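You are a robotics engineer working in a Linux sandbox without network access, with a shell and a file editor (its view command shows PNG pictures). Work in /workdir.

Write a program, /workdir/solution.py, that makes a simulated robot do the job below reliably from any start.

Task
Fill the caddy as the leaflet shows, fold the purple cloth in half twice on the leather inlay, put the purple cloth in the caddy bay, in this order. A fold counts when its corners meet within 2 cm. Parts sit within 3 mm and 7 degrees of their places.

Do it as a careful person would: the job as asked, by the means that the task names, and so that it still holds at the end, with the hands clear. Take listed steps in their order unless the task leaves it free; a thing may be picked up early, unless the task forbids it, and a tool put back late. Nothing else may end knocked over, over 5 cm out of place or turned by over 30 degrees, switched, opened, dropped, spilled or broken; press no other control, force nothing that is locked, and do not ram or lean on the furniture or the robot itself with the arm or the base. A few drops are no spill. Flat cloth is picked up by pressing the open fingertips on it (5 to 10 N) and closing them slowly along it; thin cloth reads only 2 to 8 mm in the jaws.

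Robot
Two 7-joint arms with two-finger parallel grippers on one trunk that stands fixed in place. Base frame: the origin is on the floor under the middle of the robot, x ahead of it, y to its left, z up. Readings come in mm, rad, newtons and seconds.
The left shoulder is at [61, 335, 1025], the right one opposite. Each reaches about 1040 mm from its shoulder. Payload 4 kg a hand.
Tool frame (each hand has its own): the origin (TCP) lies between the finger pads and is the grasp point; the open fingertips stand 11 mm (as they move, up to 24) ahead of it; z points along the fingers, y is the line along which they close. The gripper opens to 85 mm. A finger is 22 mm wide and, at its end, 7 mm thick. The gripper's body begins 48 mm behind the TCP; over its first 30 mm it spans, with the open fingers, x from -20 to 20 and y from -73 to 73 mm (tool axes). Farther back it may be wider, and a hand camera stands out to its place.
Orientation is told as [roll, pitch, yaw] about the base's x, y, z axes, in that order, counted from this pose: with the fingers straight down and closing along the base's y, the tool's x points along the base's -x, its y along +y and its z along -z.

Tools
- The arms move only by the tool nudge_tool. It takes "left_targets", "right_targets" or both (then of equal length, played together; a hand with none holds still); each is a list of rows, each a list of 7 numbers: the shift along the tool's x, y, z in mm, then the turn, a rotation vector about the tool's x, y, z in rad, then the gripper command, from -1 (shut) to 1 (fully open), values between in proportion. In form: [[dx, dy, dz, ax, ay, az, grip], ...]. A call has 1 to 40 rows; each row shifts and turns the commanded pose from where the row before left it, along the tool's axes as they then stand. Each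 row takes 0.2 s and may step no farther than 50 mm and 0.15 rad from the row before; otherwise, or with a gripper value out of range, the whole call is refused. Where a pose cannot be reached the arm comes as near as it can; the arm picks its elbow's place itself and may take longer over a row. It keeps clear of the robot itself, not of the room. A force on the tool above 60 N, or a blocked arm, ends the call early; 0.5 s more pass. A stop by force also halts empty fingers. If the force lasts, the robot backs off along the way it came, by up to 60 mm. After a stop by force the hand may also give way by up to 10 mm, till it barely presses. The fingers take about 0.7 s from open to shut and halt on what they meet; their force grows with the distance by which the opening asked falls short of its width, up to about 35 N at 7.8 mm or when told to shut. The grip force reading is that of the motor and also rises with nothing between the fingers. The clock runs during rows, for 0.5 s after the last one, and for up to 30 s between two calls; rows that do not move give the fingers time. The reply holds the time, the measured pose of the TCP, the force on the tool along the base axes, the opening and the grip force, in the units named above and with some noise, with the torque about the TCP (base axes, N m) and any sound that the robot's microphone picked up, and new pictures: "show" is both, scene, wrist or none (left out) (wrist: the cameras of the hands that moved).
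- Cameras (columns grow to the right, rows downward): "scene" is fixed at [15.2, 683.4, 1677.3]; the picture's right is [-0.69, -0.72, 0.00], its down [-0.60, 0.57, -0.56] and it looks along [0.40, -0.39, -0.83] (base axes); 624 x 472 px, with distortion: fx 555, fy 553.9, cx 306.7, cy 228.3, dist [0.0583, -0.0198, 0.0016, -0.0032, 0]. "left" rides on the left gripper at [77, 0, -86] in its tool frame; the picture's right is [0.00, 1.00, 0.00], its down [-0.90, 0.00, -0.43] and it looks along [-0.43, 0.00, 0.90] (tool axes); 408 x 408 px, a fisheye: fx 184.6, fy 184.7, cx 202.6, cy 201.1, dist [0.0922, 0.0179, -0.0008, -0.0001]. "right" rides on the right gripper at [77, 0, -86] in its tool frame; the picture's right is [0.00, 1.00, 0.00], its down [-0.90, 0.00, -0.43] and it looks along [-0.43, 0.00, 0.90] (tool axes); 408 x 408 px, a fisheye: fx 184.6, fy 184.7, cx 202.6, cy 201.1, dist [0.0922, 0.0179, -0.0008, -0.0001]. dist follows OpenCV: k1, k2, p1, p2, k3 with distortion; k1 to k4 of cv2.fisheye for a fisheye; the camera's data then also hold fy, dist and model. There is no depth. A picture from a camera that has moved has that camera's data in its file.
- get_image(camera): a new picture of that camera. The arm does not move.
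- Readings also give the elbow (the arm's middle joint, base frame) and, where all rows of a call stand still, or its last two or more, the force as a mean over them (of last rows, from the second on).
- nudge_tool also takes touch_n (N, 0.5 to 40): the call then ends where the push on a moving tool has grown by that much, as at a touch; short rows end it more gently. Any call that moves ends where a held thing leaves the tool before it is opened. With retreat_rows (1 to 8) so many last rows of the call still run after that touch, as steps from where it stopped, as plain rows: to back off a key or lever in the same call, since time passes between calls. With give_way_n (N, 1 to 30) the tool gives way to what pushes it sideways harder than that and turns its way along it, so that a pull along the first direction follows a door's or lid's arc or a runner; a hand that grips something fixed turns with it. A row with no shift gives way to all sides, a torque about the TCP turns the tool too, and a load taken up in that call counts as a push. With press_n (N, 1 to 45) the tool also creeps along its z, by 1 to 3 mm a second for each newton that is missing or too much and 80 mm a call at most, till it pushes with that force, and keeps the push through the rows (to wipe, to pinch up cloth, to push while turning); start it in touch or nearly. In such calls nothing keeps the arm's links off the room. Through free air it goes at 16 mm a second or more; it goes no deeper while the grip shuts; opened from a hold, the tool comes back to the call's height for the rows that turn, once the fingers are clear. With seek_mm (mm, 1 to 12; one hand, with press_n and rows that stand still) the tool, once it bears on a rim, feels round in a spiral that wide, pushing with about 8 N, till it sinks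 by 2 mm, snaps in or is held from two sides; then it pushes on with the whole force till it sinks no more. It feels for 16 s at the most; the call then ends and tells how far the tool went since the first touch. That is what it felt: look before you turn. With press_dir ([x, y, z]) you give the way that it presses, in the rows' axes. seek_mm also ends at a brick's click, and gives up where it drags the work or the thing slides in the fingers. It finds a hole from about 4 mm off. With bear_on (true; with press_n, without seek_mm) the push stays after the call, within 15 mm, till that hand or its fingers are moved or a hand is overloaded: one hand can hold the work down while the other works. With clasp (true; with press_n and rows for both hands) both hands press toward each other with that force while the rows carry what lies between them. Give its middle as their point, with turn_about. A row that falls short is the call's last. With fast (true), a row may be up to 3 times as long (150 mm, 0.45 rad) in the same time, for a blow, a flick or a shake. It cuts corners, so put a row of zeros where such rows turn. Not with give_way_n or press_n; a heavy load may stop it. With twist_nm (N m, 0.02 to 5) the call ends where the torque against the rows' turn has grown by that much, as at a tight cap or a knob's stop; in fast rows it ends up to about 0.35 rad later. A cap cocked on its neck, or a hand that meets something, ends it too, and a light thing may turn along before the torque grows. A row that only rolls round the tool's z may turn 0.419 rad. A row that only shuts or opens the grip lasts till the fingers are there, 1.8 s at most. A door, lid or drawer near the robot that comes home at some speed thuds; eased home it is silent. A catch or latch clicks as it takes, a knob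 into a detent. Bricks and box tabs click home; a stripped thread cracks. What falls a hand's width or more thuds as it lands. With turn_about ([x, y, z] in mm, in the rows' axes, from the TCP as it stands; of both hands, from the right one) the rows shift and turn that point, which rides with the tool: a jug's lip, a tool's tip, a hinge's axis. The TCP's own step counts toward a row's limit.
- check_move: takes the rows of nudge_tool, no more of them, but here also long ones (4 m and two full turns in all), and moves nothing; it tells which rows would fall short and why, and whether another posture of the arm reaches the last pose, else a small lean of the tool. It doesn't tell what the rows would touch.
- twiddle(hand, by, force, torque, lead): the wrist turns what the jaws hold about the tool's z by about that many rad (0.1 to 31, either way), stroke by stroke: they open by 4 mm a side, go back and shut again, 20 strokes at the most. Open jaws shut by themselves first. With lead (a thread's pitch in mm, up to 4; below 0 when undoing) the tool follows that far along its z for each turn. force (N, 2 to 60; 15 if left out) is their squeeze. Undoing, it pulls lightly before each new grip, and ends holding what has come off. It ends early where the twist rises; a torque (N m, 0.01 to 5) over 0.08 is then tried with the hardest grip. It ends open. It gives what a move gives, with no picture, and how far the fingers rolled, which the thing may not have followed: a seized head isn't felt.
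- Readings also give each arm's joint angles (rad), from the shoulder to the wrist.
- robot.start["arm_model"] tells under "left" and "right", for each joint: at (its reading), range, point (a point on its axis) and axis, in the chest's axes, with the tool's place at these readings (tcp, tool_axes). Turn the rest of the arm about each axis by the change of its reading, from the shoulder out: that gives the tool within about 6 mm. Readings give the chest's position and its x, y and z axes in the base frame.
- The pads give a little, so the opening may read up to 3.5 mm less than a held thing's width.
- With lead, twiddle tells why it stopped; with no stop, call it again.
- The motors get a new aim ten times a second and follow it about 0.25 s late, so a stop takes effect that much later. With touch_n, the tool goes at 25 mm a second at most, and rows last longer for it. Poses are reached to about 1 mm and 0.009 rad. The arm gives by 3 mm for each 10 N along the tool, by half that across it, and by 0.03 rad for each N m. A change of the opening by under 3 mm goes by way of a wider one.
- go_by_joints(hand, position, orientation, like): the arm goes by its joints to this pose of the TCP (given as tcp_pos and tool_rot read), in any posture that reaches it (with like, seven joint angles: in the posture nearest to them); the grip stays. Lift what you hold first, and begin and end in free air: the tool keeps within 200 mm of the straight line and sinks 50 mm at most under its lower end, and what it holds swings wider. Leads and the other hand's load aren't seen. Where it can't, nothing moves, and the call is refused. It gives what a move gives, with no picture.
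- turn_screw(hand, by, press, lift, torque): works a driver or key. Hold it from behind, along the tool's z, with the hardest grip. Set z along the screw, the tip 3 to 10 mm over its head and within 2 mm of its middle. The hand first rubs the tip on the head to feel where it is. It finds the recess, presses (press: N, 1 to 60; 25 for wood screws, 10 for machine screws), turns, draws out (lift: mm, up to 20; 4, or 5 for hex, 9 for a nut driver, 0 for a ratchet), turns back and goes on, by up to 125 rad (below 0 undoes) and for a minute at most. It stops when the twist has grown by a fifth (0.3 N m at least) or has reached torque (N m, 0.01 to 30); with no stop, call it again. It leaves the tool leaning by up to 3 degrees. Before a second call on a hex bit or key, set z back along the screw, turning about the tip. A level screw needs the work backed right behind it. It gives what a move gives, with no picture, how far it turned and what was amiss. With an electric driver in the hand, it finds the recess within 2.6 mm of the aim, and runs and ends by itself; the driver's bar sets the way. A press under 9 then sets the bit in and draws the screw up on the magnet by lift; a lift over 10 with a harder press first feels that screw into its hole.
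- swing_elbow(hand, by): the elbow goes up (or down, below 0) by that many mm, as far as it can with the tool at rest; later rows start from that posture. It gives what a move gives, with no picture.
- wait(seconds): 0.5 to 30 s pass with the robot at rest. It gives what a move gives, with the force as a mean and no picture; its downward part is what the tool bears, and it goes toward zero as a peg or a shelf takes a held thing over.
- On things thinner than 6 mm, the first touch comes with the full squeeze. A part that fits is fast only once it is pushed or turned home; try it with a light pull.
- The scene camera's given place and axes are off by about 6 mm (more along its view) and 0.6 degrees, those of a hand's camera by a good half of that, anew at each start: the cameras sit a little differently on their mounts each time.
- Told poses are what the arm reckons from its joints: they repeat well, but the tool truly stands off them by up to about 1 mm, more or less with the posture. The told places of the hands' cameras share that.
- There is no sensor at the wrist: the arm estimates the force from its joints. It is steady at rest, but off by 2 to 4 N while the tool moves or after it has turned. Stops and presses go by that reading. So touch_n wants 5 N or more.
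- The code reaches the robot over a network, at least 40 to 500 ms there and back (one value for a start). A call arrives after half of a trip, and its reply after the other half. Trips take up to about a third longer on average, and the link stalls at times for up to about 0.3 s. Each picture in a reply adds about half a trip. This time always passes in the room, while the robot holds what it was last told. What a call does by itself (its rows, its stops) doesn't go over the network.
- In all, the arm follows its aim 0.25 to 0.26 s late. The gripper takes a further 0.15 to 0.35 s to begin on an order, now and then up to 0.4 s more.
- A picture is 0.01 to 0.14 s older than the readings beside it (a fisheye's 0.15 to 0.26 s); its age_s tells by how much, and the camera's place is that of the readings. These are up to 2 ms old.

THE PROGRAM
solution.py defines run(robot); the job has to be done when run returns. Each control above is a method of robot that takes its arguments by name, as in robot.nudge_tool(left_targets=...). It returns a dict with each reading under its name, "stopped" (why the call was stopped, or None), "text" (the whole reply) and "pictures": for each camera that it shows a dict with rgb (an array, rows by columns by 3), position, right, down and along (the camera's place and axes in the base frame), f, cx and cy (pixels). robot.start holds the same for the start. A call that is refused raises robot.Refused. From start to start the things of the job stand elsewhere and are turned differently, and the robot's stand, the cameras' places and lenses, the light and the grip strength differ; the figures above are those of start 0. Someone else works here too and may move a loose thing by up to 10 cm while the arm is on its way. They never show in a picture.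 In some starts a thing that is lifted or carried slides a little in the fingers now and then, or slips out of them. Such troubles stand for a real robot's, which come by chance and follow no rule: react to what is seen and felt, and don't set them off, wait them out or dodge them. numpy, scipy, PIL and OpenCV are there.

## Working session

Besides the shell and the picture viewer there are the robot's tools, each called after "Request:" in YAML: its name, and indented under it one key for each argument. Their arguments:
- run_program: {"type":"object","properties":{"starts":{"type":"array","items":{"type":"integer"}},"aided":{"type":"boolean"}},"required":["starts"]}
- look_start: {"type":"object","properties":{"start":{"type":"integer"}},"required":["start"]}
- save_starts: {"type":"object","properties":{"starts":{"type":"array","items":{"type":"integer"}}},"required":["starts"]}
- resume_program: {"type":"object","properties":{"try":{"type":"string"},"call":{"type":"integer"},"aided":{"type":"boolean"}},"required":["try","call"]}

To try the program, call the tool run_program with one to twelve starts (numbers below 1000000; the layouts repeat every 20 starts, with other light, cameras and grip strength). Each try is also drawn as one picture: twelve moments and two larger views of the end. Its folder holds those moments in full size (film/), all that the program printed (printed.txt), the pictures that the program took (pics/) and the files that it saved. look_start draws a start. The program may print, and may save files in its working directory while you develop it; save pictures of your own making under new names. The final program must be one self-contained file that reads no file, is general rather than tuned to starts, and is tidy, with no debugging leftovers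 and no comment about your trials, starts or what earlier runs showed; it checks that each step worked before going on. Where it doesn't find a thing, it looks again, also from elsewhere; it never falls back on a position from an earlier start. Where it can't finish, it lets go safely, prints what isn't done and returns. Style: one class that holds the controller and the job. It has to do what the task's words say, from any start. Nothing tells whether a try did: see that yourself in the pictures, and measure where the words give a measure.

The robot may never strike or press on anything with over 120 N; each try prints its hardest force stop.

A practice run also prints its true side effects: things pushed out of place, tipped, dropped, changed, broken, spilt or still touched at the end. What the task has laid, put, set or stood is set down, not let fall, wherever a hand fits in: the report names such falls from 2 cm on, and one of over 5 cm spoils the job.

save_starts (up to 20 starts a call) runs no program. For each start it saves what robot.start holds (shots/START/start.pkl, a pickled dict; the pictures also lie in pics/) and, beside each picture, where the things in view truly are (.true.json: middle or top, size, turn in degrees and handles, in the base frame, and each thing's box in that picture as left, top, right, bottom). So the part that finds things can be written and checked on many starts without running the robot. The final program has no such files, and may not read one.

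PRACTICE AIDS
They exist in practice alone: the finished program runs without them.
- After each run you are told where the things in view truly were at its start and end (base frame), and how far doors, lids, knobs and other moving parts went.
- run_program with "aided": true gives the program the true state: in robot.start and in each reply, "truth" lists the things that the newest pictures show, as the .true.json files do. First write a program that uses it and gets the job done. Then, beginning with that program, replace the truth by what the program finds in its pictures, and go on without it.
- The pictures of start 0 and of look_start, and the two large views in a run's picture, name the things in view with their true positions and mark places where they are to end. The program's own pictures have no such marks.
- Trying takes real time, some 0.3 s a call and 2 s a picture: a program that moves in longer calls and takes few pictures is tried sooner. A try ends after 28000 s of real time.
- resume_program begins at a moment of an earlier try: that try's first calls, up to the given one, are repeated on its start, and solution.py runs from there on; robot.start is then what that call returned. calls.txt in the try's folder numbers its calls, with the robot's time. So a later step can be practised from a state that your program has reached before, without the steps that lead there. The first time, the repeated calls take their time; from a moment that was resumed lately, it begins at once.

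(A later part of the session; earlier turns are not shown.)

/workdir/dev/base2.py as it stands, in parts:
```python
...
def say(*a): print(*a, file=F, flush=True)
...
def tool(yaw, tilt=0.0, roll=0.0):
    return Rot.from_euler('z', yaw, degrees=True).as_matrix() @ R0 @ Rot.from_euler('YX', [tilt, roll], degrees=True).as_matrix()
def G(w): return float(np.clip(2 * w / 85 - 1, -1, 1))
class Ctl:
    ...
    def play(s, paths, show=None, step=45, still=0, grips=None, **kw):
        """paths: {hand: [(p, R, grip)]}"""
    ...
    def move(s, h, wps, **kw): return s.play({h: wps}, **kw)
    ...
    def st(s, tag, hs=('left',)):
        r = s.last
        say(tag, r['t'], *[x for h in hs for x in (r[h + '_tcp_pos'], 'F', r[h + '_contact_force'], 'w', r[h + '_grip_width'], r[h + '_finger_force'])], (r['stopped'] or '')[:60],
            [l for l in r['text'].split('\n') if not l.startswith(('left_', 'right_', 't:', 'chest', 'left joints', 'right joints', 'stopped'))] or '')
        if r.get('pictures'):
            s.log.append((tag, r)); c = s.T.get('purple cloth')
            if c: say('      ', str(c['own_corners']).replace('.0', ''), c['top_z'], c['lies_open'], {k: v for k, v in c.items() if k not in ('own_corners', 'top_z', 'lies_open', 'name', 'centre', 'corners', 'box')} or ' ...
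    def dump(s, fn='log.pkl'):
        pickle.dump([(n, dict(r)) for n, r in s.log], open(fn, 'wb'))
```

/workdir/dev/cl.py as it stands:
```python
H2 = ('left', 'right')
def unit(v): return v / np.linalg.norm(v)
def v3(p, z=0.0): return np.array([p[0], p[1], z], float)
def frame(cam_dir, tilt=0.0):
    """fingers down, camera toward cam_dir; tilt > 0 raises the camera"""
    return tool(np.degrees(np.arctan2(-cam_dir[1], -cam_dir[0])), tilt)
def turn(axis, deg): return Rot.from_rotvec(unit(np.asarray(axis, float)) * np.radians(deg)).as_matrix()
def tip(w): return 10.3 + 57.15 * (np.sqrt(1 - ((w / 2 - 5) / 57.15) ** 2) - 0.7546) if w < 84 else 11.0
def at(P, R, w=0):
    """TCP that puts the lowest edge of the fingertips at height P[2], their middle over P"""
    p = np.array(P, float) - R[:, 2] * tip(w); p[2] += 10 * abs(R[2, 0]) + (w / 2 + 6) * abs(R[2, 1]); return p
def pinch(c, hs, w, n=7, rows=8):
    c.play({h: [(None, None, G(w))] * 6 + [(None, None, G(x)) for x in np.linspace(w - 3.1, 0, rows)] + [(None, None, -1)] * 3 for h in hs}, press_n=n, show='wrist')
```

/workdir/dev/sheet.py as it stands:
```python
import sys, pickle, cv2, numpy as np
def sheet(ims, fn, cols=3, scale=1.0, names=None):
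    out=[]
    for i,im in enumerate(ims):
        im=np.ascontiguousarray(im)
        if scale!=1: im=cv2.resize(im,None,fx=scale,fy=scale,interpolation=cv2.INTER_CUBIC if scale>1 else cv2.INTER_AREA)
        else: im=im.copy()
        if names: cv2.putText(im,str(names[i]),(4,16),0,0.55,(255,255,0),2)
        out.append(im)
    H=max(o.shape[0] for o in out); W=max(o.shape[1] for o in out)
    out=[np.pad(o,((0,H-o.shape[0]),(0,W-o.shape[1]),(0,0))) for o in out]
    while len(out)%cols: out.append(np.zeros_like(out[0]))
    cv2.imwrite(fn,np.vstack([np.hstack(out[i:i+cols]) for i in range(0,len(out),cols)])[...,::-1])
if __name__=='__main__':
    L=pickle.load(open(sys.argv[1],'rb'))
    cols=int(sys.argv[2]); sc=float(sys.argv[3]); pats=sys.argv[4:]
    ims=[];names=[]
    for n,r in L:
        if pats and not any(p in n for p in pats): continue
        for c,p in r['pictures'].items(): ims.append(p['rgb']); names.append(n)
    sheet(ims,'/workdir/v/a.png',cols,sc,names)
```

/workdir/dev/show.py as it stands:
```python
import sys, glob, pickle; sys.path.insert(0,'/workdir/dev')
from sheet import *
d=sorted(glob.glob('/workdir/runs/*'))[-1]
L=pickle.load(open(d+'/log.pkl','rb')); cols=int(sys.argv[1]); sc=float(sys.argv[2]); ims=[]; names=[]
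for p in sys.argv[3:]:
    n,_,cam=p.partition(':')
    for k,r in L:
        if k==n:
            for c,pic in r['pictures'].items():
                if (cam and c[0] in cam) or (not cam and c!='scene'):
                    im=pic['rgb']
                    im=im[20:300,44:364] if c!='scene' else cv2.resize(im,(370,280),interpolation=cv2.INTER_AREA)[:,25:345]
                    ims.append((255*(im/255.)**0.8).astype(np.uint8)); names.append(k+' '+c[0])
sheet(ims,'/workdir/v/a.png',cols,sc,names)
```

Request:
resume_program:
  try: "009_start0"
  call: 96
  aided: true

```text
start 0: the program ran to its end; ended at 280 s after 30 calls; force stops 0; side effects: none; picture: runs/010_start0/film.png
truly, at the start (base frame, mm): silver dip jar middle [590.0, 197.0, 766.0], turned -43.0 degrees; polish bottle middle [341.0, 130.0, 780.0], turned 1.0 degrees; rinse bottle middle [510.0, 53.0, 781.0], turned 138.0 degrees; rouge stick middle [397.0, 204.0, 770.0], turned 56.0 degrees; swab tube middle [470.0, -26.0, 776.0], turned 62.0 degrees; wax stick middle [513.0, 116.0, 771.0], turned 102.0 degrees; dusting brush middle [567.0, 41.0, 780.0], turned 160.0 degrees; purple cloth middle [504.0, 230.0, 740.0], its own corners [[379.0, 363.0, 741.0], [370.0, 113.0, 741.0], [622.0, 102.0, 741.0], [630.0, 351.0, 742.0]], 100% lying open; leather inlay top [520.0, 280.0, 740.0], turned -90.0 degrees; caddy bay top [458.0, 570.0, 745.0], turned -90.0 degrees; caddy middle [515.0, 570.0, 754.0], turned -90.0 degrees; silver care set leaflet middle [830.0, 221.0, 873.0], turned -91.0 degrees
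truly, at the end (base frame, mm): silver dip jar middle [640.0, 630.0, 770.0], turned -28.0 degrees; polish bottle middle [641.0, 567.0, 785.0], turned 20.0 degrees; rinse bottle middle [641.0, 509.0, 782.0], turned 158.0 degrees; rouge stick middle [581.0, 635.0, 774.0], turned 79.0 degrees; swab tube middle [581.0, 588.0, 777.0], turned 82.0 degrees; wax stick middle [582.0, 543.0, 775.0], turned 124.0 degrees; dusting brush middle [580.0, 501.0, 781.0], turned 179.0 degrees; purple cloth middle [514.0, 269.0, 743.0], its own corners [[443.0, 390.0, 741.0], [450.0, 150.0, 742.0], [460.0, 150.0, 741.0], [462.0, 392.0, 741.0]], 51% lying open; leather inlay top [520.0, 280.0, 740.0], turned -90.0 degrees; caddy bay top [458.0, 570.0, 745.0], turned -90.0 degrees; grey goods tray middle [515.0, 6.0, 745.0], turned -90.0 degrees; caddy middle [515.0, 570.0, 754.0], turned -90.0 degrees; silver care set leaflet middle [830.0, 221.0, 873.0], turned -91.0 degrees
```

```bash
cd /workdir; d=$(ls -d runs/* | tail -1); cut -c1-150 $d/notes.txt; python3 dev/show.py 5 1.0 al bl cl dl el ao bo co do eo
```

```text
ap 211.4 [467.3, 261.6, 765.7] F [-5.3, 2.3, 8.5] w 3.6 22.7  
       [[439, 366, 742], [436, 164, 741], [442, 159, 741], [448, 367, 741]] 758.0 0.49 
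al 212.8 [466.0, 261.4, 780.9] F [-5.2, -0.2, -0.6] w 3.6 22.8  
       [[437, 363, 742], [436, 163, 741], [441, 161, 741], [446, 363, 741]] 772.0 0.48 
ao 218.4 [467.2, 261.6, 804.3] F [-5.8, 1.3, 0.5] w 44.4 0.1  
       [[456, 391, 742], [448, 143, 742], [451, 144, 741], [462, 387, 741]] 753.0 0.54 
bp 227.3 [467.7, 265.2, 765.6] F [-5.0, 0.7, 19.1] w 12.0 22.8  
       [[444, 363, 742], [442, 174, 742], [445, 175, 741], [451, 360, 741]] 771.0 0.45 
bl 229.1 [464.3, 265.3, 777.0] F [-5.7, 0.4, 0.4] w 3.1 34.5  
       [[433, 353, 742], [435, 183, 741], [442, 176, 741], [442, 354, 741]] 777.0 0.43 
bo 234.0 [467.9, 265.2, 804.9] F [-5.3, 0.7, 0.8] w 60.0 0.1  
       [[441, 375, 742], [444, 159, 742], [446, 160, 741], [448, 373, 741]] 764.0 0.5 
cp 241.3 [449.3, 266.5, 765.4] F [-5.3, 1.0, 8.8] w 1.9 19.9  
       [[429, 352, 742], [434, 177, 742], [437, 179, 741], [436, 352, 741]] 771.0 0.46 
cl 242.6 [446.9, 266.7, 780.9] F [-5.0, -0.4, -0.7] w 1.9 19.8  
       [[427, 354, 742], [433, 176, 742], [435, 178, 741], [435, 353, 741]] 787.0 0.46 
co 248.0 [448.3, 267.1, 803.8] F [-4.9, 1.1, 0.8] w 44.4 0.0  
       [[442, 378, 742], [443, 159, 742], [444, 163, 741], [448, 375, 741]] 765.0 0.51 
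dp 256.9 [458.4, 269.7, 765.2] F [-6.7, 3.2, 31.1] w 3.1 34.4  
       [[433, 355, 742], [438, 187, 742], [440, 188, 741], [441, 353, 741]] 771.0 0.44 
dl 258.2 [453.6, 269.7, 771.4] F [-5.8, 0.6, -0.7] w 3.1 35.5  
       [[431, 358, 742], [437, 186, 742], [438, 188, 741], [438, 356, 741]] 777.0 0.44 
do 263.4 [458.1, 270.1, 803.8] F [-4.7, 0.1, -0.3] w 44.9 0.0  
       [[444, 380, 742], [451, 160, 742], [452, 163, 741], [450, 378, 741]] 764.0 0.5 
ep 273.0 [461.1, 270.6, 765.5] F [-3.3, 0.6, 8.4] w 1.6 34.7  
       [[433, 388, 741], [442, 150, 742], [452, 151, 741], [453, 388, 741]] 758.0 0.49 
el 274.3 [460.5, 271.7, 782.6] F [-1.8, 0.5, 0.0] w 1.6 35.3  
       [[431, 386, 745], [439, 153, 745], [452, 151, 741], [453, 389, 741]] 775.0 0.5 
eo 279.6 [461.5, 270.6, 804.8] F [-0.8, 1.1, -0.4] w 49.6 0.1  
       [[443, 390, 741], [450, 150, 742], [460, 150, 741], [462, 392, 741]] 756.0 0.51 
```

View /workdir/v/a.png

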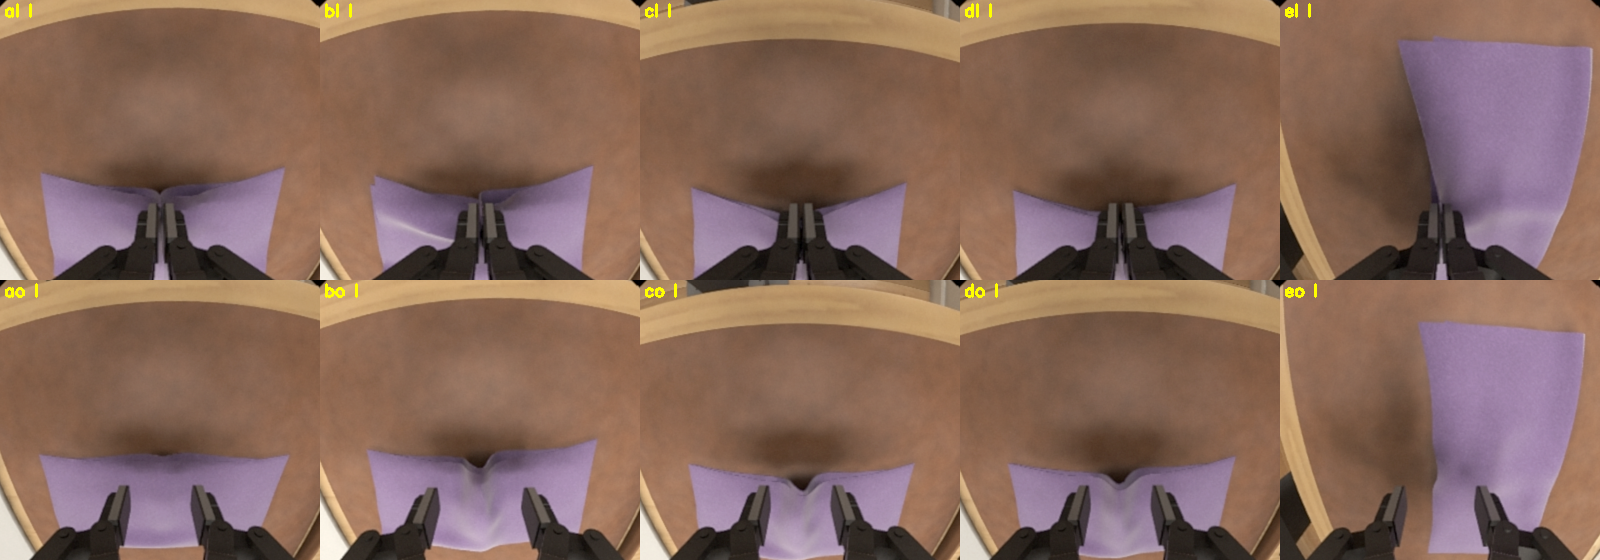

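```bash
cd /workdir; cat > dev/e10.py <<'EOF'
def run(robot):
    c = Ctl(robot); W = 44
    C = np.array(c.T['purple cloth']['own_corners'])[:, :2]
    e = unit(C[0] + C[3] - C[1] - C[2]); u = np.array([e[1], -e[0]]); m = (C[0] + C[1]) / 2
    LEAN = 12
    R = {'left': frame(u, -LEAN), 'right': frame(-u, -LEAN)}
    P = {'right': m + u * 17, 'left': m + u * 112}
    c.move('left', [(at(v3(P['left'] + u * 30, 860), R['left']), R['left'], G(W))])
    c.move('right', [([330, 50, 900], R['right'], G(W)), (at(v3(P['right'] - u * 30, 860), R['right']), None)]); c.st('pre', H2)
    c.play({h: [(at(v3(P[h], 790), R[h], W), R[h], G(W)), (at(v3(P[h], 746), R[h], W), R[h])] for h in H2}, still=3, show='both'); c.st('over', H2)
    say(c.last['text'][-300:])
    pinch(c, H2, W, n=9, rows=12); c.st('pinch', H2)
    def go(tag, pts, step=15):
        c.play({h: [(at(v3(P[h] + e * s - u * (30 if s else 0), 741 + z), R[h]), R[h]) for s, z in pts] for h in H2}, step=step, show='both'); c.st(tag, H2)
    go('l1', [(0, 50)])
    go('l2', [(0, 100), (-40, 125), (-130, 122), (-130, 122), (-120, 115)])
    go('d1', [(-70, 92), (-30, 65)]); go('d2', [(5, 32), (30, 13), (40, 7)])
    c.play({h: [(None, None, G(30))] for h in H2}, still=3, show='wrist'); c.st('open', H2)
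    c.play({h: [(c.cmd[h][0] + [0, 0, 60], None)] for h in H2}, step=15, show='wrist'); c.st('back', H2)
    c.move('right', [([330, 100, 900], None), ([380, -150, 950], tool(0))])
    c.move('left', [([450, 260, 860], tool(-179, 10), 1)], show='both'); c.st('end', H2)
    c.dump()
EOF
cat dev/base2.py dev/cl.py dev/e10.py > solution.py
```

```text
(no output)
```

Request:
resume_program:
  try: "009_start0"
  call: 96
  aided: true

```text
start 0: the program ran to its end; ended at 229 s after 12 calls; force stops 0; side effects: none; picture: runs/011_start0/film.png
truly, at the start (base frame, mm): silver dip jar middle [590.0, 197.0, 766.0], turned -43.0 degrees; polish bottle middle [341.0, 130.0, 780.0], turned 1.0 degrees; rinse bottle middle [510.0, 53.0, 781.0], turned 138.0 degrees; rouge stick middle [397.0, 204.0, 770.0], turned 56.0 degrees; swab tube middle [470.0, -26.0, 776.0], turned 62.0 degrees; wax stick middle [513.0, 116.0, 771.0], turned 102.0 degrees; dusting brush middle [567.0, 41.0, 780.0], turned 160.0 degrees; purple cloth middle [504.0, 230.0, 740.0], its own corners [[379.0, 363.0, 741.0], [370.0, 113.0, 741.0], [622.0, 102.0, 741.0], [630.0, 351.0, 742.0]], 100% lying open; leather inlay top [520.0, 280.0, 740.0], turned -90.0 degrees; caddy bay top [458.0, 570.0, 745.0], turned -90.0 degrees; caddy middle [515.0, 570.0, 754.0], turned -90.0 degrees; silver care set leaflet middle [830.0, 221.0, 873.0], turned -91.0 degrees
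truly, at the end (base frame, mm): silver dip jar middle [640.0, 630.0, 770.0], turned -28.0 degrees; polish bottle middle [641.0, 567.0, 785.0], turned 20.0 degrees; rinse bottle middle [641.0, 509.0, 782.0], turned 158.0 degrees; rouge stick middle [581.0, 635.0, 774.0], turned 79.0 degrees; swab tube middle [581.0, 588.0, 777.0], turned 82.0 degrees; wax stick middle [582.0, 543.0, 775.0], turned 124.0 degrees; dusting brush middle [580.0, 501.0, 781.0], turned 179.0 degrees; purple cloth middle [514.0, 259.0, 741.0], its own corners [[456.0, 390.0, 742.0], [447.0, 140.0, 742.0], [453.0, 138.0, 741.0], [463.0, 386.0, 741.0]], 54% lying open; leather inlay top [520.0, 280.0, 740.0], turned -90.0 degrees; caddy bay top [458.0, 570.0, 745.0], turned -90.0 degrees; grey goods tray middle [515.0, 6.0, 745.0], turned -90.0 degrees; caddy middle [515.0, 570.0, 754.0], turned -90.0 degrees; silver care set leaflet middle [830.0, 221.0, 873.0], turned -91.0 degrees
```

```bash
cd /workdir; d=$(ls -d runs/* | tail -1); cut -c1-350 $d/notes.txt; tail -1 $d/calls.txt; python3 dev/show.py 5 1.0 over:s pinch l2 l2:s d2 back:l end:l
```

```text
pre 208.3 [598.1, 259.5, 885.9] F [-1.5, 1.0, 0.5] w 44.9 0.2 [333.9, 55.7, 897.9] F [0.2, -0.4, -0.4] w 43.9 0.1  ['right hand out of reach, approached as far as the arm can: row 13 (row 13: joint 6, 7 at its end (1 is at the shoulder); short by 33.0 mm and 0.0 rad)']
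over 209.3 [592.9, 259.3, 874.0] F [-0.9, 1.0, -0.1] w 44.9 0.0 [334.5, 57.5, 897.2] F [-0.3, -1.0, -0.3] w 43.9 0.0  ['right hand out of reach, approached as far as the arm can: row 1 (row 1: joint 6, 7 at its end (1 is at the shoulder); short by 42.0 mm and 0.0 rad)']
       [[456, 390, 742], [447, 140, 742], [453, 138, 741], [463, 386, 741]] 754.0 0.54 
int 6, 7 at its end (1 is at the shoulder); short by 42.0 mm and 0.0 rad)
left joints allow a turn about the tool's z of: [3.665, -3.491]
right joints allow a turn about the tool's z of: [0.0, -6.109]
chest position: [-0.1, 0.0, 1024.9]
chest axes: [[1.0, 0.0, 0.0], [0.0, 1.0, 0.0], [0.0, 0.0, 1.0]]
pinch 213.8 [583.1, 259.4, 826.0] F [-0.4, -0.4, -0.4] w 25.9 0.1 [340.8, 56.3, 867.4] F [-0.5, 0.0, 1.0] w 25.9 0.1  ['right hand out of reach, approached as far as the arm can: row 11 (row 11: joint 6, 7 at its end (1 is at the shoulder); short by 0.0 mm and 0.0 rad)']
       [[456, 390, 742], [447, 140, 742], [453, 138, 741], [463, 386, 741]] 754.0 0.54 
l1 215.7 [582.5, 260.2, 825.3] F [-0.8, -0.2, -0.4] w 0.0 27.7 [340.7, 56.3, 867.4] F [-0.1, -0.5, 0.4] w 0.0 27.7  ['right hand out of reach, approached as far as the arm can: row 1 (row 1: joint 6, 7 at its end (1 is at the shoulder); short by 15.0 mm and 0.0 rad)']
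       [[456, 390, 742], [447, 140, 742], [453, 138, 741], [463, 386, 741]] 754.0 0.54 
l2 217.2 [581.3, 259.4, 827.8] F [-1.7, 0.4, -0.7] w 0.0 28.0 [340.7, 56.3, 867.4] F [0.6, -0.3, 0.5] w 0.0 27.3  ['right hand out of reach, approached as far as the arm can: row 1 (row 1: joint 6, 7 at its end (1 is at the shoulder); short by 14.0 mm and 0.0 rad)']
       [[456, 390, 742], [447, 140, 742], [453, 138, 741], [463, 386, 741]] 754.0 0.54 
d1 218.7 [577.3, 254.2, 830.5] F [-0.7, 1.5, -0.5] w 0.0 28.1 [342.6, 58.4, 867.2] F [-0.7, -0.5, -0.3] w 0.0 27.2  ['right hand out of reach, approached as far as the arm can: row 1 (row 1: joint 6, 7 at its end (1 is at the shoulder); short by 11.0 mm and 0.0 rad)']
       [[456, 390, 742], [447, 140, 742], [453, 138, 741], [463, 386, 741]] 754.0 0.54 
d2 220.1 [574.7, 255.0, 828.4] F [-1.5, 0.7, 0.2] w 0.0 27.9 [342.6, 58.3, 867.4] F [-0.3, -0.1, -0.6] w 0.0 27.5  ['right hand out of reach, approached as far as the arm can: row 1 (row 1: joint 6, 7 at its end (1 is at the shoulder); short by 14.0 mm and 0.0 rad)']
       [[456, 390, 742], [447, 140, 742], [453, 138, 741], [463, 386, 741]] 754.0 0.54 
open 222.7 [575.0, 254.9, 828.7] F [-1.6, 0.2, 0.2] w 30.0 0.1 [342.6, 58.3, 867.2] F [-0.3, -0.7, -0.8] w 30.0 0.1  
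       [[456, 390, 742], [447, 140, 742], [453, 138, 741], [463, 386, 741]] 754.0 0.54 
back 224.6 [575.8, 255.1, 889.0] F [-1.4, 1.1, -0.3] w 30.0 0.1 [342.5, 58.0, 927.7] F [0.7, -0.9, -0.9] w 30.0 0.1  
       [[456, 390, 742], [447, 140, 742], [453, 138, 741], [463, 386, 741]] 754.0 0.54 
end 228.4 [451.9, 260.1, 859.5] F [-2.2, 1.7, 0.8] w 85.2 0.1 [339.0, 64.1, 922.3] F [-0.1, 0.1, 0.1] w 30.0 0.1  
       [[456, 390, 742], [447, 140, 742], [453, 138, 741], [463, 386, 741]] 754.0 0.54 
108 228.4 s nudge_tool
```

View /workdir/v/a.png

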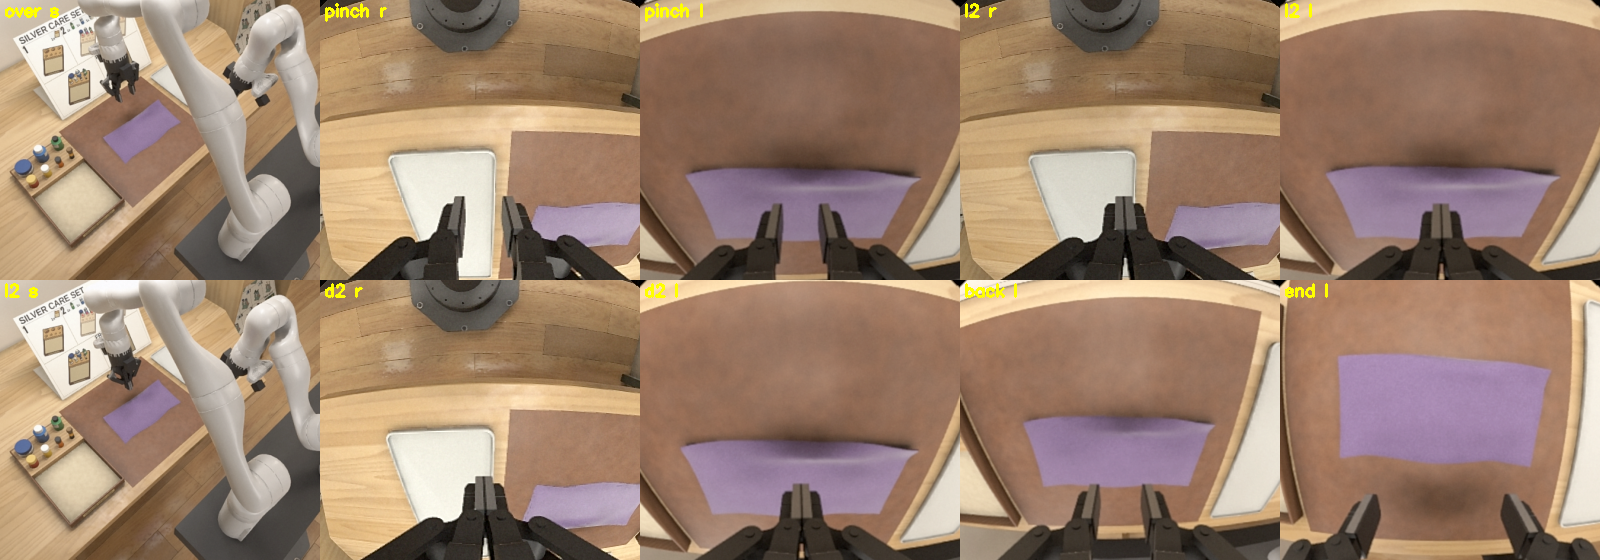

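```bash
cd /workdir; python3 - <<'EOF'
s=open('dev/e10.py').read()
s=s.replace("c.move('right', [([330, 50, 900], R['right'], G(W)), (at(v3(P['right'] - u * 30, 860), R['right']), None)])","c.move('right', [([380, -100, 950], tool(200), G(W)), ([330, 50, 900], tool(300)), (at(v3(P['right'] - u * 30, 860), R['right']), R['right'])])")
s=s.replace("([380, -150, 950], tool(0))","([380, -150, 950], tool(270))").replace("    say(c.last['text'][-300:])\n","")
open('dev/e10.py','w').write(s)
EOF
cat dev/base2.py dev/cl.py dev/e10.py > solution.py
```

```text
(no output)
```

Request:
resume_program:
  try: "009_start0"
  call: 96
  aided: true

```text
start 0: the program ran to its end; ended at 247 s after 12 calls; force stops 0; side effects: none; picture: runs/012_start0/film.png
truly, at the start (base frame, mm): silver dip jar middle [590.0, 197.0, 766.0], turned -43.0 degrees; polish bottle middle [341.0, 130.0, 780.0], turned 1.0 degrees; rinse bottle middle [510.0, 53.0, 781.0], turned 138.0 degrees; rouge stick middle [397.0, 204.0, 770.0], turned 56.0 degrees; swab tube middle [470.0, -26.0, 776.0], turned 62.0 degrees; wax stick middle [513.0, 116.0, 771.0], turned 102.0 degrees; dusting brush middle [567.0, 41.0, 780.0], turned 160.0 degrees; purple cloth middle [504.0, 230.0, 740.0], its own corners [[379.0, 363.0, 741.0], [370.0, 113.0, 741.0], [622.0, 102.0, 741.0], [630.0, 351.0, 742.0]], 100% lying open; leather inlay top [520.0, 280.0, 740.0], turned -90.0 degrees; caddy bay top [458.0, 570.0, 745.0], turned -90.0 degrees; caddy middle [515.0, 570.0, 754.0], turned -90.0 degrees; silver care set leaflet middle [830.0, 221.0, 873.0], turned -91.0 degrees
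truly, at the end (base frame, mm): silver dip jar middle [640.0, 630.0, 770.0], turned -28.0 degrees; polish bottle middle [641.0, 567.0, 785.0], turned 20.0 degrees; rinse bottle middle [641.0, 509.0, 782.0], turned 158.0 degrees; rouge stick middle [581.0, 635.0, 774.0], turned 79.0 degrees; swab tube middle [581.0, 588.0, 777.0], turned 82.0 degrees; wax stick middle [582.0, 543.0, 775.0], turned 124.0 degrees; dusting brush middle [580.0, 501.0, 781.0], turned 179.0 degrees; purple cloth middle [481.0, 256.0, 744.0], its own corners [[409.0, 216.0, 741.0], [415.0, 200.0, 743.0], [422.0, 201.0, 742.0], [420.0, 207.0, 742.0]], 27% lying open; leather inlay top [520.0, 280.0, 740.0], turned -90.0 degrees; caddy bay top [458.0, 570.0, 745.0], turned -90.0 degrees; grey goods tray middle [515.0, 6.0, 745.0], turned -90.0 degrees; caddy middle [515.0, 570.0, 754.0], turned -90.0 degrees; silver care set leaflet middle [830.0, 221.0, 873.0], turned -91.0 degrees
```

```bash
cd /workdir; d=$(ls -d runs/* | tail -1); cut -c1-250 $d/notes.txt; tail -1 $d/calls.txt; python3 dev/show.py 5 1.0 over:s pinch l2 l2:s d2 back:l end:l
```

```text
pre 209.3 [598.1, 259.5, 885.9] F [-1.3, 1.2, 0.0] w 44.9 0.2 [434.5, 266.0, 883.5] F [0.6, -2.0, -0.3] w 43.9 0.1  
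over 211.3 [567.8, 260.1, 769.6] F [-1.2, 0.4, 0.4] w 44.9 0.0 [465.8, 263.8, 767.4] F [1.4, -1.4, -0.3] w 43.9 0.1  
       [[456, 390, 742], [447, 140, 742], [453, 138, 741], [463, 386, 741]] 754.0 0.54 
pinch 222.6 [567.6, 259.1, 766.4] F [-1.2, 1.0, 9.4] w 1.9 12.4 [469.2, 265.3, 767.4] F [1.8, -1.4, 10.1] w 3.1 35.2  
       [[462, 375, 742], [450, 161, 742], [455, 159, 741], [469, 370, 741]] 761.0 0.45 
l1 224.4 [565.0, 260.9, 810.8] F [-4.6, 0.8, -0.3] w 1.9 12.1 [463.5, 262.5, 807.6] F [5.0, -0.6, -0.1] w 3.1 34.5  
       [[450, 356, 742], [454, 176, 742], [459, 176, 741], [458, 354, 741]] 802.0 0.38 
l2 229.0 [532.5, 141.3, 881.8] F [-5.9, 0.6, 0.2] w 1.9 11.9 [429.9, 145.4, 882.4] F [6.2, -1.6, 0.0] w 3.1 34.9  
       [[414, 158, 750], [420, 134, 752], [431, 141, 748], [422, 154, 748]] 873.0 0.08 
d1 231.9 [536.6, 231.9, 831.4] F [-6.2, 1.6, 0.3] w 1.9 12.3 [433.9, 235.6, 832.3] F [5.7, -2.9, -0.8] w 3.1 34.9  
       [[413, 183, 741], [420, 160, 742], [429, 162, 741], [424, 173, 742]] 823.0 0.2 
d2 234.7 [539.6, 300.8, 774.1] F [-5.6, 0.9, 1.1] w 2.4 13.2 [437.1, 305.5, 776.9] F [6.3, -2.8, 2.5] w 3.1 34.8  
       [[412, 212, 741], [422, 199, 743], [429, 200, 742], [423, 204, 742]] 767.0 0.25 
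open 238.0 [539.0, 300.6, 774.9] F [0.2, 1.5, 0.3] w 30.4 0.1 [437.7, 305.7, 778.4] F [1.6, -1.4, -0.9] w 30.0 0.1  
       [[409, 216, 741], [415, 200, 743], [422, 201, 742], [419, 207, 742]] 768.0 0.27 
back 239.9 [542.0, 301.3, 834.4] F [-1.0, 1.2, -0.1] w 30.4 0.0 [434.4, 306.0, 833.0] F [0.6, -0.2, -1.0] w 30.0 0.0  
       [[409, 216, 741], [415, 200, 743], [422, 201, 742], [420, 207, 742]] 766.0 0.27 
end 246.6 [451.8, 259.7, 860.3] F [-1.7, 2.2, -0.4] w 85.2 0.2 [379.8, -150.0, 949.9] F [-2.5, -2.1, 2.8] w 30.0 0.0  
       [[409, 216, 741], [415, 200, 743], [422, 201, 742], [420, 207, 742]] 766.0 0.27 
108 246.6 s nudge_tool
```

View /workdir/v/a.png

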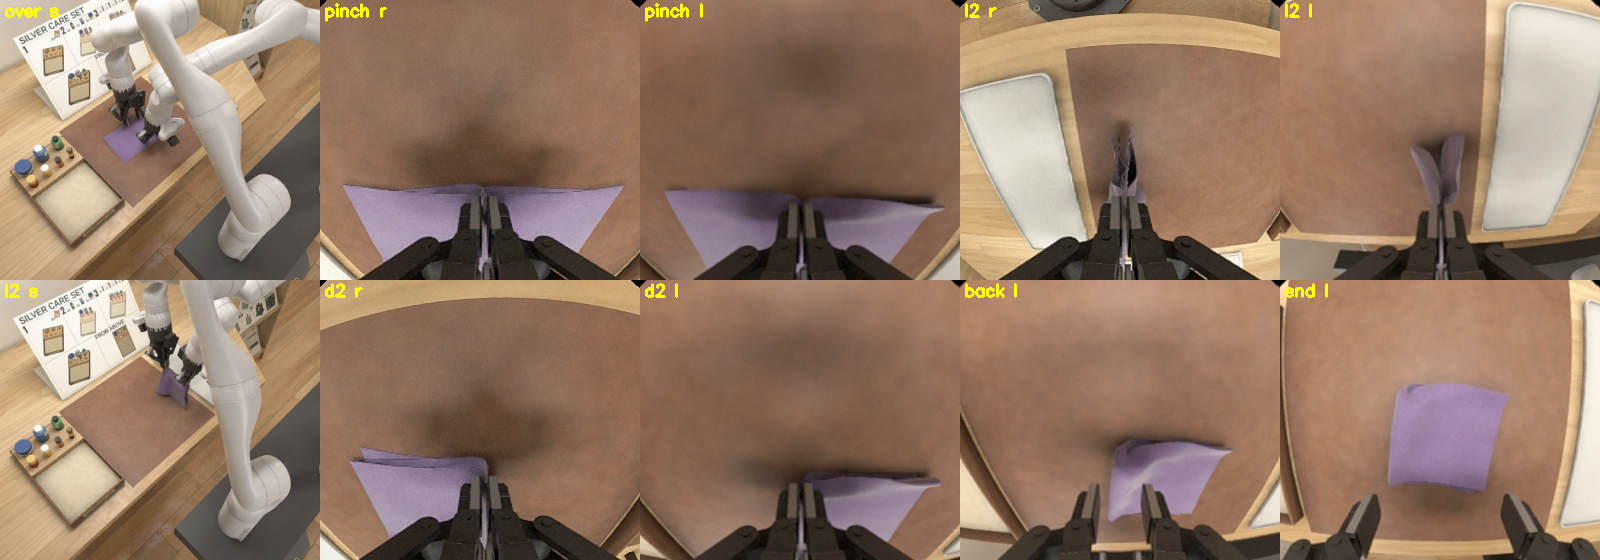

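```bash
cd /workdir; ls; ls dev runs; cat dev/base2.py dev/cl.py dev/cam.py dev/shape.py
```

```text
dev
pics
runs
shots
solution.py
start0
v
dev:
base.py
base2.py
cam.py
cl.py
e1.py
e10.py
e2.py
e3.py
e4.py
e5.py
e6.py
e7.py
e8.py
e9.py
shape.py
sheet.py
show.py
t1.py
t2.py
t3.py

runs:
002_start0
003_start0
003_start12
003_start7
004_start0
005_start0
006_start0
007_start0
008_start0
009_start0
010_start0
011_start0
012_start0
import numpy as np, cv2, pickle, time
from scipy.spatial.transform import Rotation as Rot
np.set_printoptions(suppress=True, precision=1, linewidth=200)
F = open('notes.txt', 'w')
def say(*a): print(*a, file=F, flush=True)
R0 = np.diag([-1.0, 1.0, -1.0])
def rot_of(rpy): return Rot.from_euler('xyz', rpy).as_matrix() @ R0
def rpy_of(R): return Rot.from_matrix(R @ R0).as_euler('xyz')
def tool(yaw, tilt=0.0, roll=0.0):
    return Rot.from_euler('z', yaw, degrees=True).as_matrix() @ R0 @ Rot.from_euler('YX', [tilt, roll], degrees=True).as_matrix()
def G(w): return float(np.clip(2 * w / 85 - 1, -1, 1))
class Ctl:
    def __init__(s, robot):
        s.r = robot; s.last = robot.start; s.log = []; s.T = {}
        s.grip = {h: G(s.last[h + '_grip_width']) if s.last[h + '_finger_force'] < 5 else -1.0 for h in ('left', 'right')}
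        s.cmd = {h: s.pose(h) for h in ('left', 'right')}; s.take(s.last)
    def take(s, r):
        s.last = r
        for t in r.get('truth', []): s.T[t['name']] = t
    def pose(s, h):
        return np.array(s.last[h + '_tcp_pos'], float), rot_of(s.last[h + '_tool_rot'])
    def play(s, paths, show=None, step=45, still=0, grips=None, **kw):
        """paths: {hand: [(p, R, grip)]}"""
        rows = {h: [] for h in paths}; cur = {h: (*s.cmd[h], s.grip[h]) for h in paths}
        for k in range(len(next(iter(paths.values())))):
            n = 1; tg = {}
            for h in paths:
                w = tuple(paths[h][k]) + (None, None); p, R, g = cur[h]
                tg[h] = (p if w[0] is None else np.array(w[0], float), R if w[1] is None else w[1], g if w[2] is None else w[2])
                n = max(n, int(np.ceil(max(np.linalg.norm(tg[h][0] - p) / step, Rot.from_matrix(R.T @ tg[h][1]).magnitude() / 0.14))))
            for h in paths:
                p, R, g = cur[h]; rv = Rot.from_matrix(R.T @ tg[h][1]).as_rotvec() / n; d = (tg[h][0] - p) / n
                for i in range(n):
                    rows[h].append([float(x) for x in (*(R.T @ d), *rv, tg[h][2])]); R = R @ Rot.from_rotvec(rv).as_matrix()
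                cur[h] = tg[h]
        for h in paths: rows[h] += [[0, 0, 0, 0, 0, 0, cur[h][2]]] * still
        N = len(rows[h])
        for i in range(0, N, 40):
            a = dict(kw)
            for h in paths: a[h + '_targets'] = rows[h][i:i + 40]
            if show and i + 40 >= N: a['show'] = show
            s.take(s.r.nudge_tool(**a))
            if s.last['stopped']: break
        for h in paths:
            s.grip[h] = cur[h][2]; s.cmd[h] = cur[h][:2]
            if s.last['stopped'] or 'press_n' in kw or np.linalg.norm(s.pose(h)[0] - cur[h][0]) > 4: s.cmd[h] = s.pose(h)
        return s.last
    def move(s, h, wps, **kw): return s.play({h: wps}, **kw)
    def joints(s, h, p, R, like=None):
        a = dict(hand=h, position=[float(x) for x in p], orientation=[float(x) for x in rpy_of(R)])
        if like is not None: a['like'] = like
        s.take(s.r.go_by_joints(**a)); s.cmd[h] = s.pose(h)
    def img(s, cam, name):
        r = s.r.get_image(camera=cam); s.log.append((name, r))
        for t in r.get('truth', []): s.T[t['name']] = t
    def st(s, tag, hs=('left',)):
        r = s.last
        say(tag, r['t'], *[x for h in hs for x in (r[h + '_tcp_pos'], 'F', r[h + '_contact_force'], 'w', r[h + '_grip_width'], r[h + '_finger_force'])], (r['stopped'] or '')[:60],
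            [l for l in r['text'].split('\n') if not l.startswith(('left_', 'right_', 't:', 'chest', 'left joints', 'right joints', 'stopped'))] or '')
        if r.get('pictures'):
            s.log.append((tag, r)); c = s.T.get('purple cloth')
            if c: say('      ', str(c['own_corners']).replace('.0', ''), c['top_z'], c['lies_open'], {k: v for k, v in c.items() if k not in ('own_corners', 'top_z', 'lies_open', 'name', 'centre', 'corners', 'box')} or '')
    def dump(s, fn='log.pkl'):
        pickle.dump([(n, dict(r)) for n, r in s.log], open(fn, 'wb'))
H2 = ('left', 'right')
def unit(v): return v / np.linalg.norm(v)
def v3(p, z=0.0): return np.array([p[0], p[1], z], float)
def frame(cam_dir, tilt=0.0):
    """fingers down, camera toward cam_dir; tilt > 0 raises the camera"""
    return tool(np.degrees(np.arctan2(-cam_dir[1], -cam_dir[0])), tilt)
def turn(axis, deg): return Rot.from_rotvec(unit(np.asarray(axis, float)) * np.radians(deg)).as_matrix()
def tip(w): return 10.3 + 57.15 * (np.sqrt(1 - ((w / 2 - 5) / 57.15) ** 2) - 0.7546) if w < 84 else 11.0
def at(P, R, w=0):
    """TCP that puts the lowest edge of the fingertips at height P[2], their middle over P"""
    p = np.array(P, float) - R[:, 2] * tip(w); p[2] += 10 * abs(R[2, 0]) + (w / 2 + 6) * abs(R[2, 1]); return p
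def pinch(c, hs, w, n=7, rows=8):
    c.play({h: [(None, None, G(w))] * 6 + [(None, None, G(x)) for x in np.linspace(w - 3.1, 0, rows)] + [(None, None, -1)] * 3 for h in hs}, press_n=n, show='wrist')
import numpy as np, cv2
class View:
    def __init__(s, pic):
        s.rgb = np.asarray(pic['rgb']); s.pos = np.array(pic['position'], float)
        s.R = np.array([pic['right'], pic['down'], pic['along']], float).T
        s.f = np.array([pic['f'], pic.get('fy', pic['f'])], float); s.c = np.array([pic['cx'], pic['cy']], float)
        s.dist = np.array(pic.get('dist', [0] * 5), float); s.fish = pic.get('model') == 'fisheye'
    def project(s, P):
        q = (np.asarray(P, float) - s.pos) @ s.R
        if s.fish:
            r = np.hypot(q[..., 0], q[..., 1]) + 1e-9; th = np.arctan2(r, q[..., 2]); t2 = th * th; k = s.dist
            d = th * (1 + t2 * (k[0] + t2 * (k[1] + t2 * (k[2] + t2 * k[3]))))
            return q[..., :2] * (d / r)[..., None] * s.f + s.c
        x, y = q[..., 0] / q[..., 2], q[..., 1] / q[..., 2]; r2 = x * x + y * y; k1, k2, p1, p2, k3 = s.dist
        m = 1 + r2 * (k1 + r2 * (k2 + r2 * k3))
        return np.stack([x * m + 2 * p1 * x * y + p2 * (r2 + 2 * x * x), y * m + p1 * (r2 + 2 * y * y) + 2 * p2 * x * y], -1) * s.f + s.c
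    def rays(s, uv):
        m = (np.asarray(uv, float) - s.c) / s.f
        d = np.hypot(m[..., 0], m[..., 1]) + 1e-9; th = d.copy(); k = s.dist
        for _ in range(8):
            t2 = th * th
            th = th - (th * (1 + t2 * (k[0] + t2 * (k[1] + t2 * (k[2] + t2 * k[3])))) - d) / (1 + t2 * (3 * k[0] + t2 * (5 * k[1] + t2 * (7 * k[2] + 9 * t2 * k[3]))))
        q = np.concatenate([m * (np.sin(th) / d)[..., None], np.cos(th)[..., None]], -1)
        return q @ s.R.T
    def on_plane(s, uv, z):
        d = s.rays(uv); return s.pos + d * ((z - s.pos[2]) / d[..., 2])[..., None]
    def ortho(s, x0, x1, y0, y1, z, res):
        """rows: x decreasing, cols: y decreasing"""
        X, Y = np.meshgrid(np.arange(x1, x0, -res), np.arange(y1, y0, -res), indexing='ij')
        uv = s.project(np.stack([X, Y, np.full_like(X, z, dtype=float)], -1)).astype(np.float32)
        return cv2.remap(s.rgb, uv[..., 0], uv[..., 1], cv2.INTER_CUBIC)
import numpy as np, cv2
def unit(v): return v / np.linalg.norm(v, axis=-1, keepdims=True)
def first_hit(bands, eye, d):
    """bands: array z0,z1,r in the part's frame. returns band index (-1: none) and distance"""
    z0, z1, r = (bands[:, i, None] for i in range(3))
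    a = d[:, 0] ** 2 + d[:, 1] ** 2 + 1e-12; b = d[:, :2] @ eye[:2]
    disc = b * b - a * (eye[:2] @ eye[:2] - r * r); root = np.sqrt(np.maximum(disc, 0))
    dz = np.where(abs(d[:, 2]) < 1e-9, 1e-9, d[:, 2]); t0, t1 = (z0 - eye[2]) / dz, (z1 - eye[2]) / dz
    near = np.maximum((-b - root) / a, np.minimum(t0, t1)); far = np.minimum((-b + root) / a, np.maximum(t0, t1))
    near = np.where((disc > 0) & (near < far) & (near > 0), near, np.inf)
    t = near.min(0)
    return np.where(np.isfinite(t), near.argmin(0), -1), t
def outline(bands, cols, base, axis, eye, step=2.0):
    rel = eye - base; h = rel @ axis; e1 = rel - h * axis; rho = np.linalg.norm(e1); e1 = e1 / rho
    F = np.array([e1, np.cross(axis, e1), axis]); E = np.array([rho, 0, h])
    P, T = [], []
    for z0, z1, r in bands:
        a = np.linspace(0, 2 * np.pi, int(2 * np.pi * r / step), endpoint=False)
        for z in (z0, z1):
            P.append(np.c_[r * np.cos(a), r * np.sin(a), np.full(len(a), z)]); T.append(np.c_[-np.sin(a), np.cos(a), 0 * a])
        if rho > r:
            z = np.arange(z0 + step / 2, z1, step * np.hypot(rho, h) / rho); c = r / rho
            for s in (-1, 1):
                P.append(np.c_[0 * z + r * c, 0 * z + s * r * np.sqrt(1 - c * c), z]); T.append(np.c_[0 * z, 0 * z, 0 * z + 1])
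    P, T = np.vstack(P), np.vstack(T)
    N = unit(np.cross(P - E, T) + 1e-9)
    _, t = first_hit(bands, E, unit(P - E))
    lab = np.append(cols, -1)
    A = lab[first_hit(bands, E, unit(P + 0.4 * N - E))[0]]; B = lab[first_hit(bands, E, unit(P - 0.4 * N - E))[0]]
    keep = (A != B) & (t > np.linalg.norm(P - E, axis=1) - 1.0)
    return base + P[keep] @ F, N[keep] @ F, A[keep], B[keep]
```

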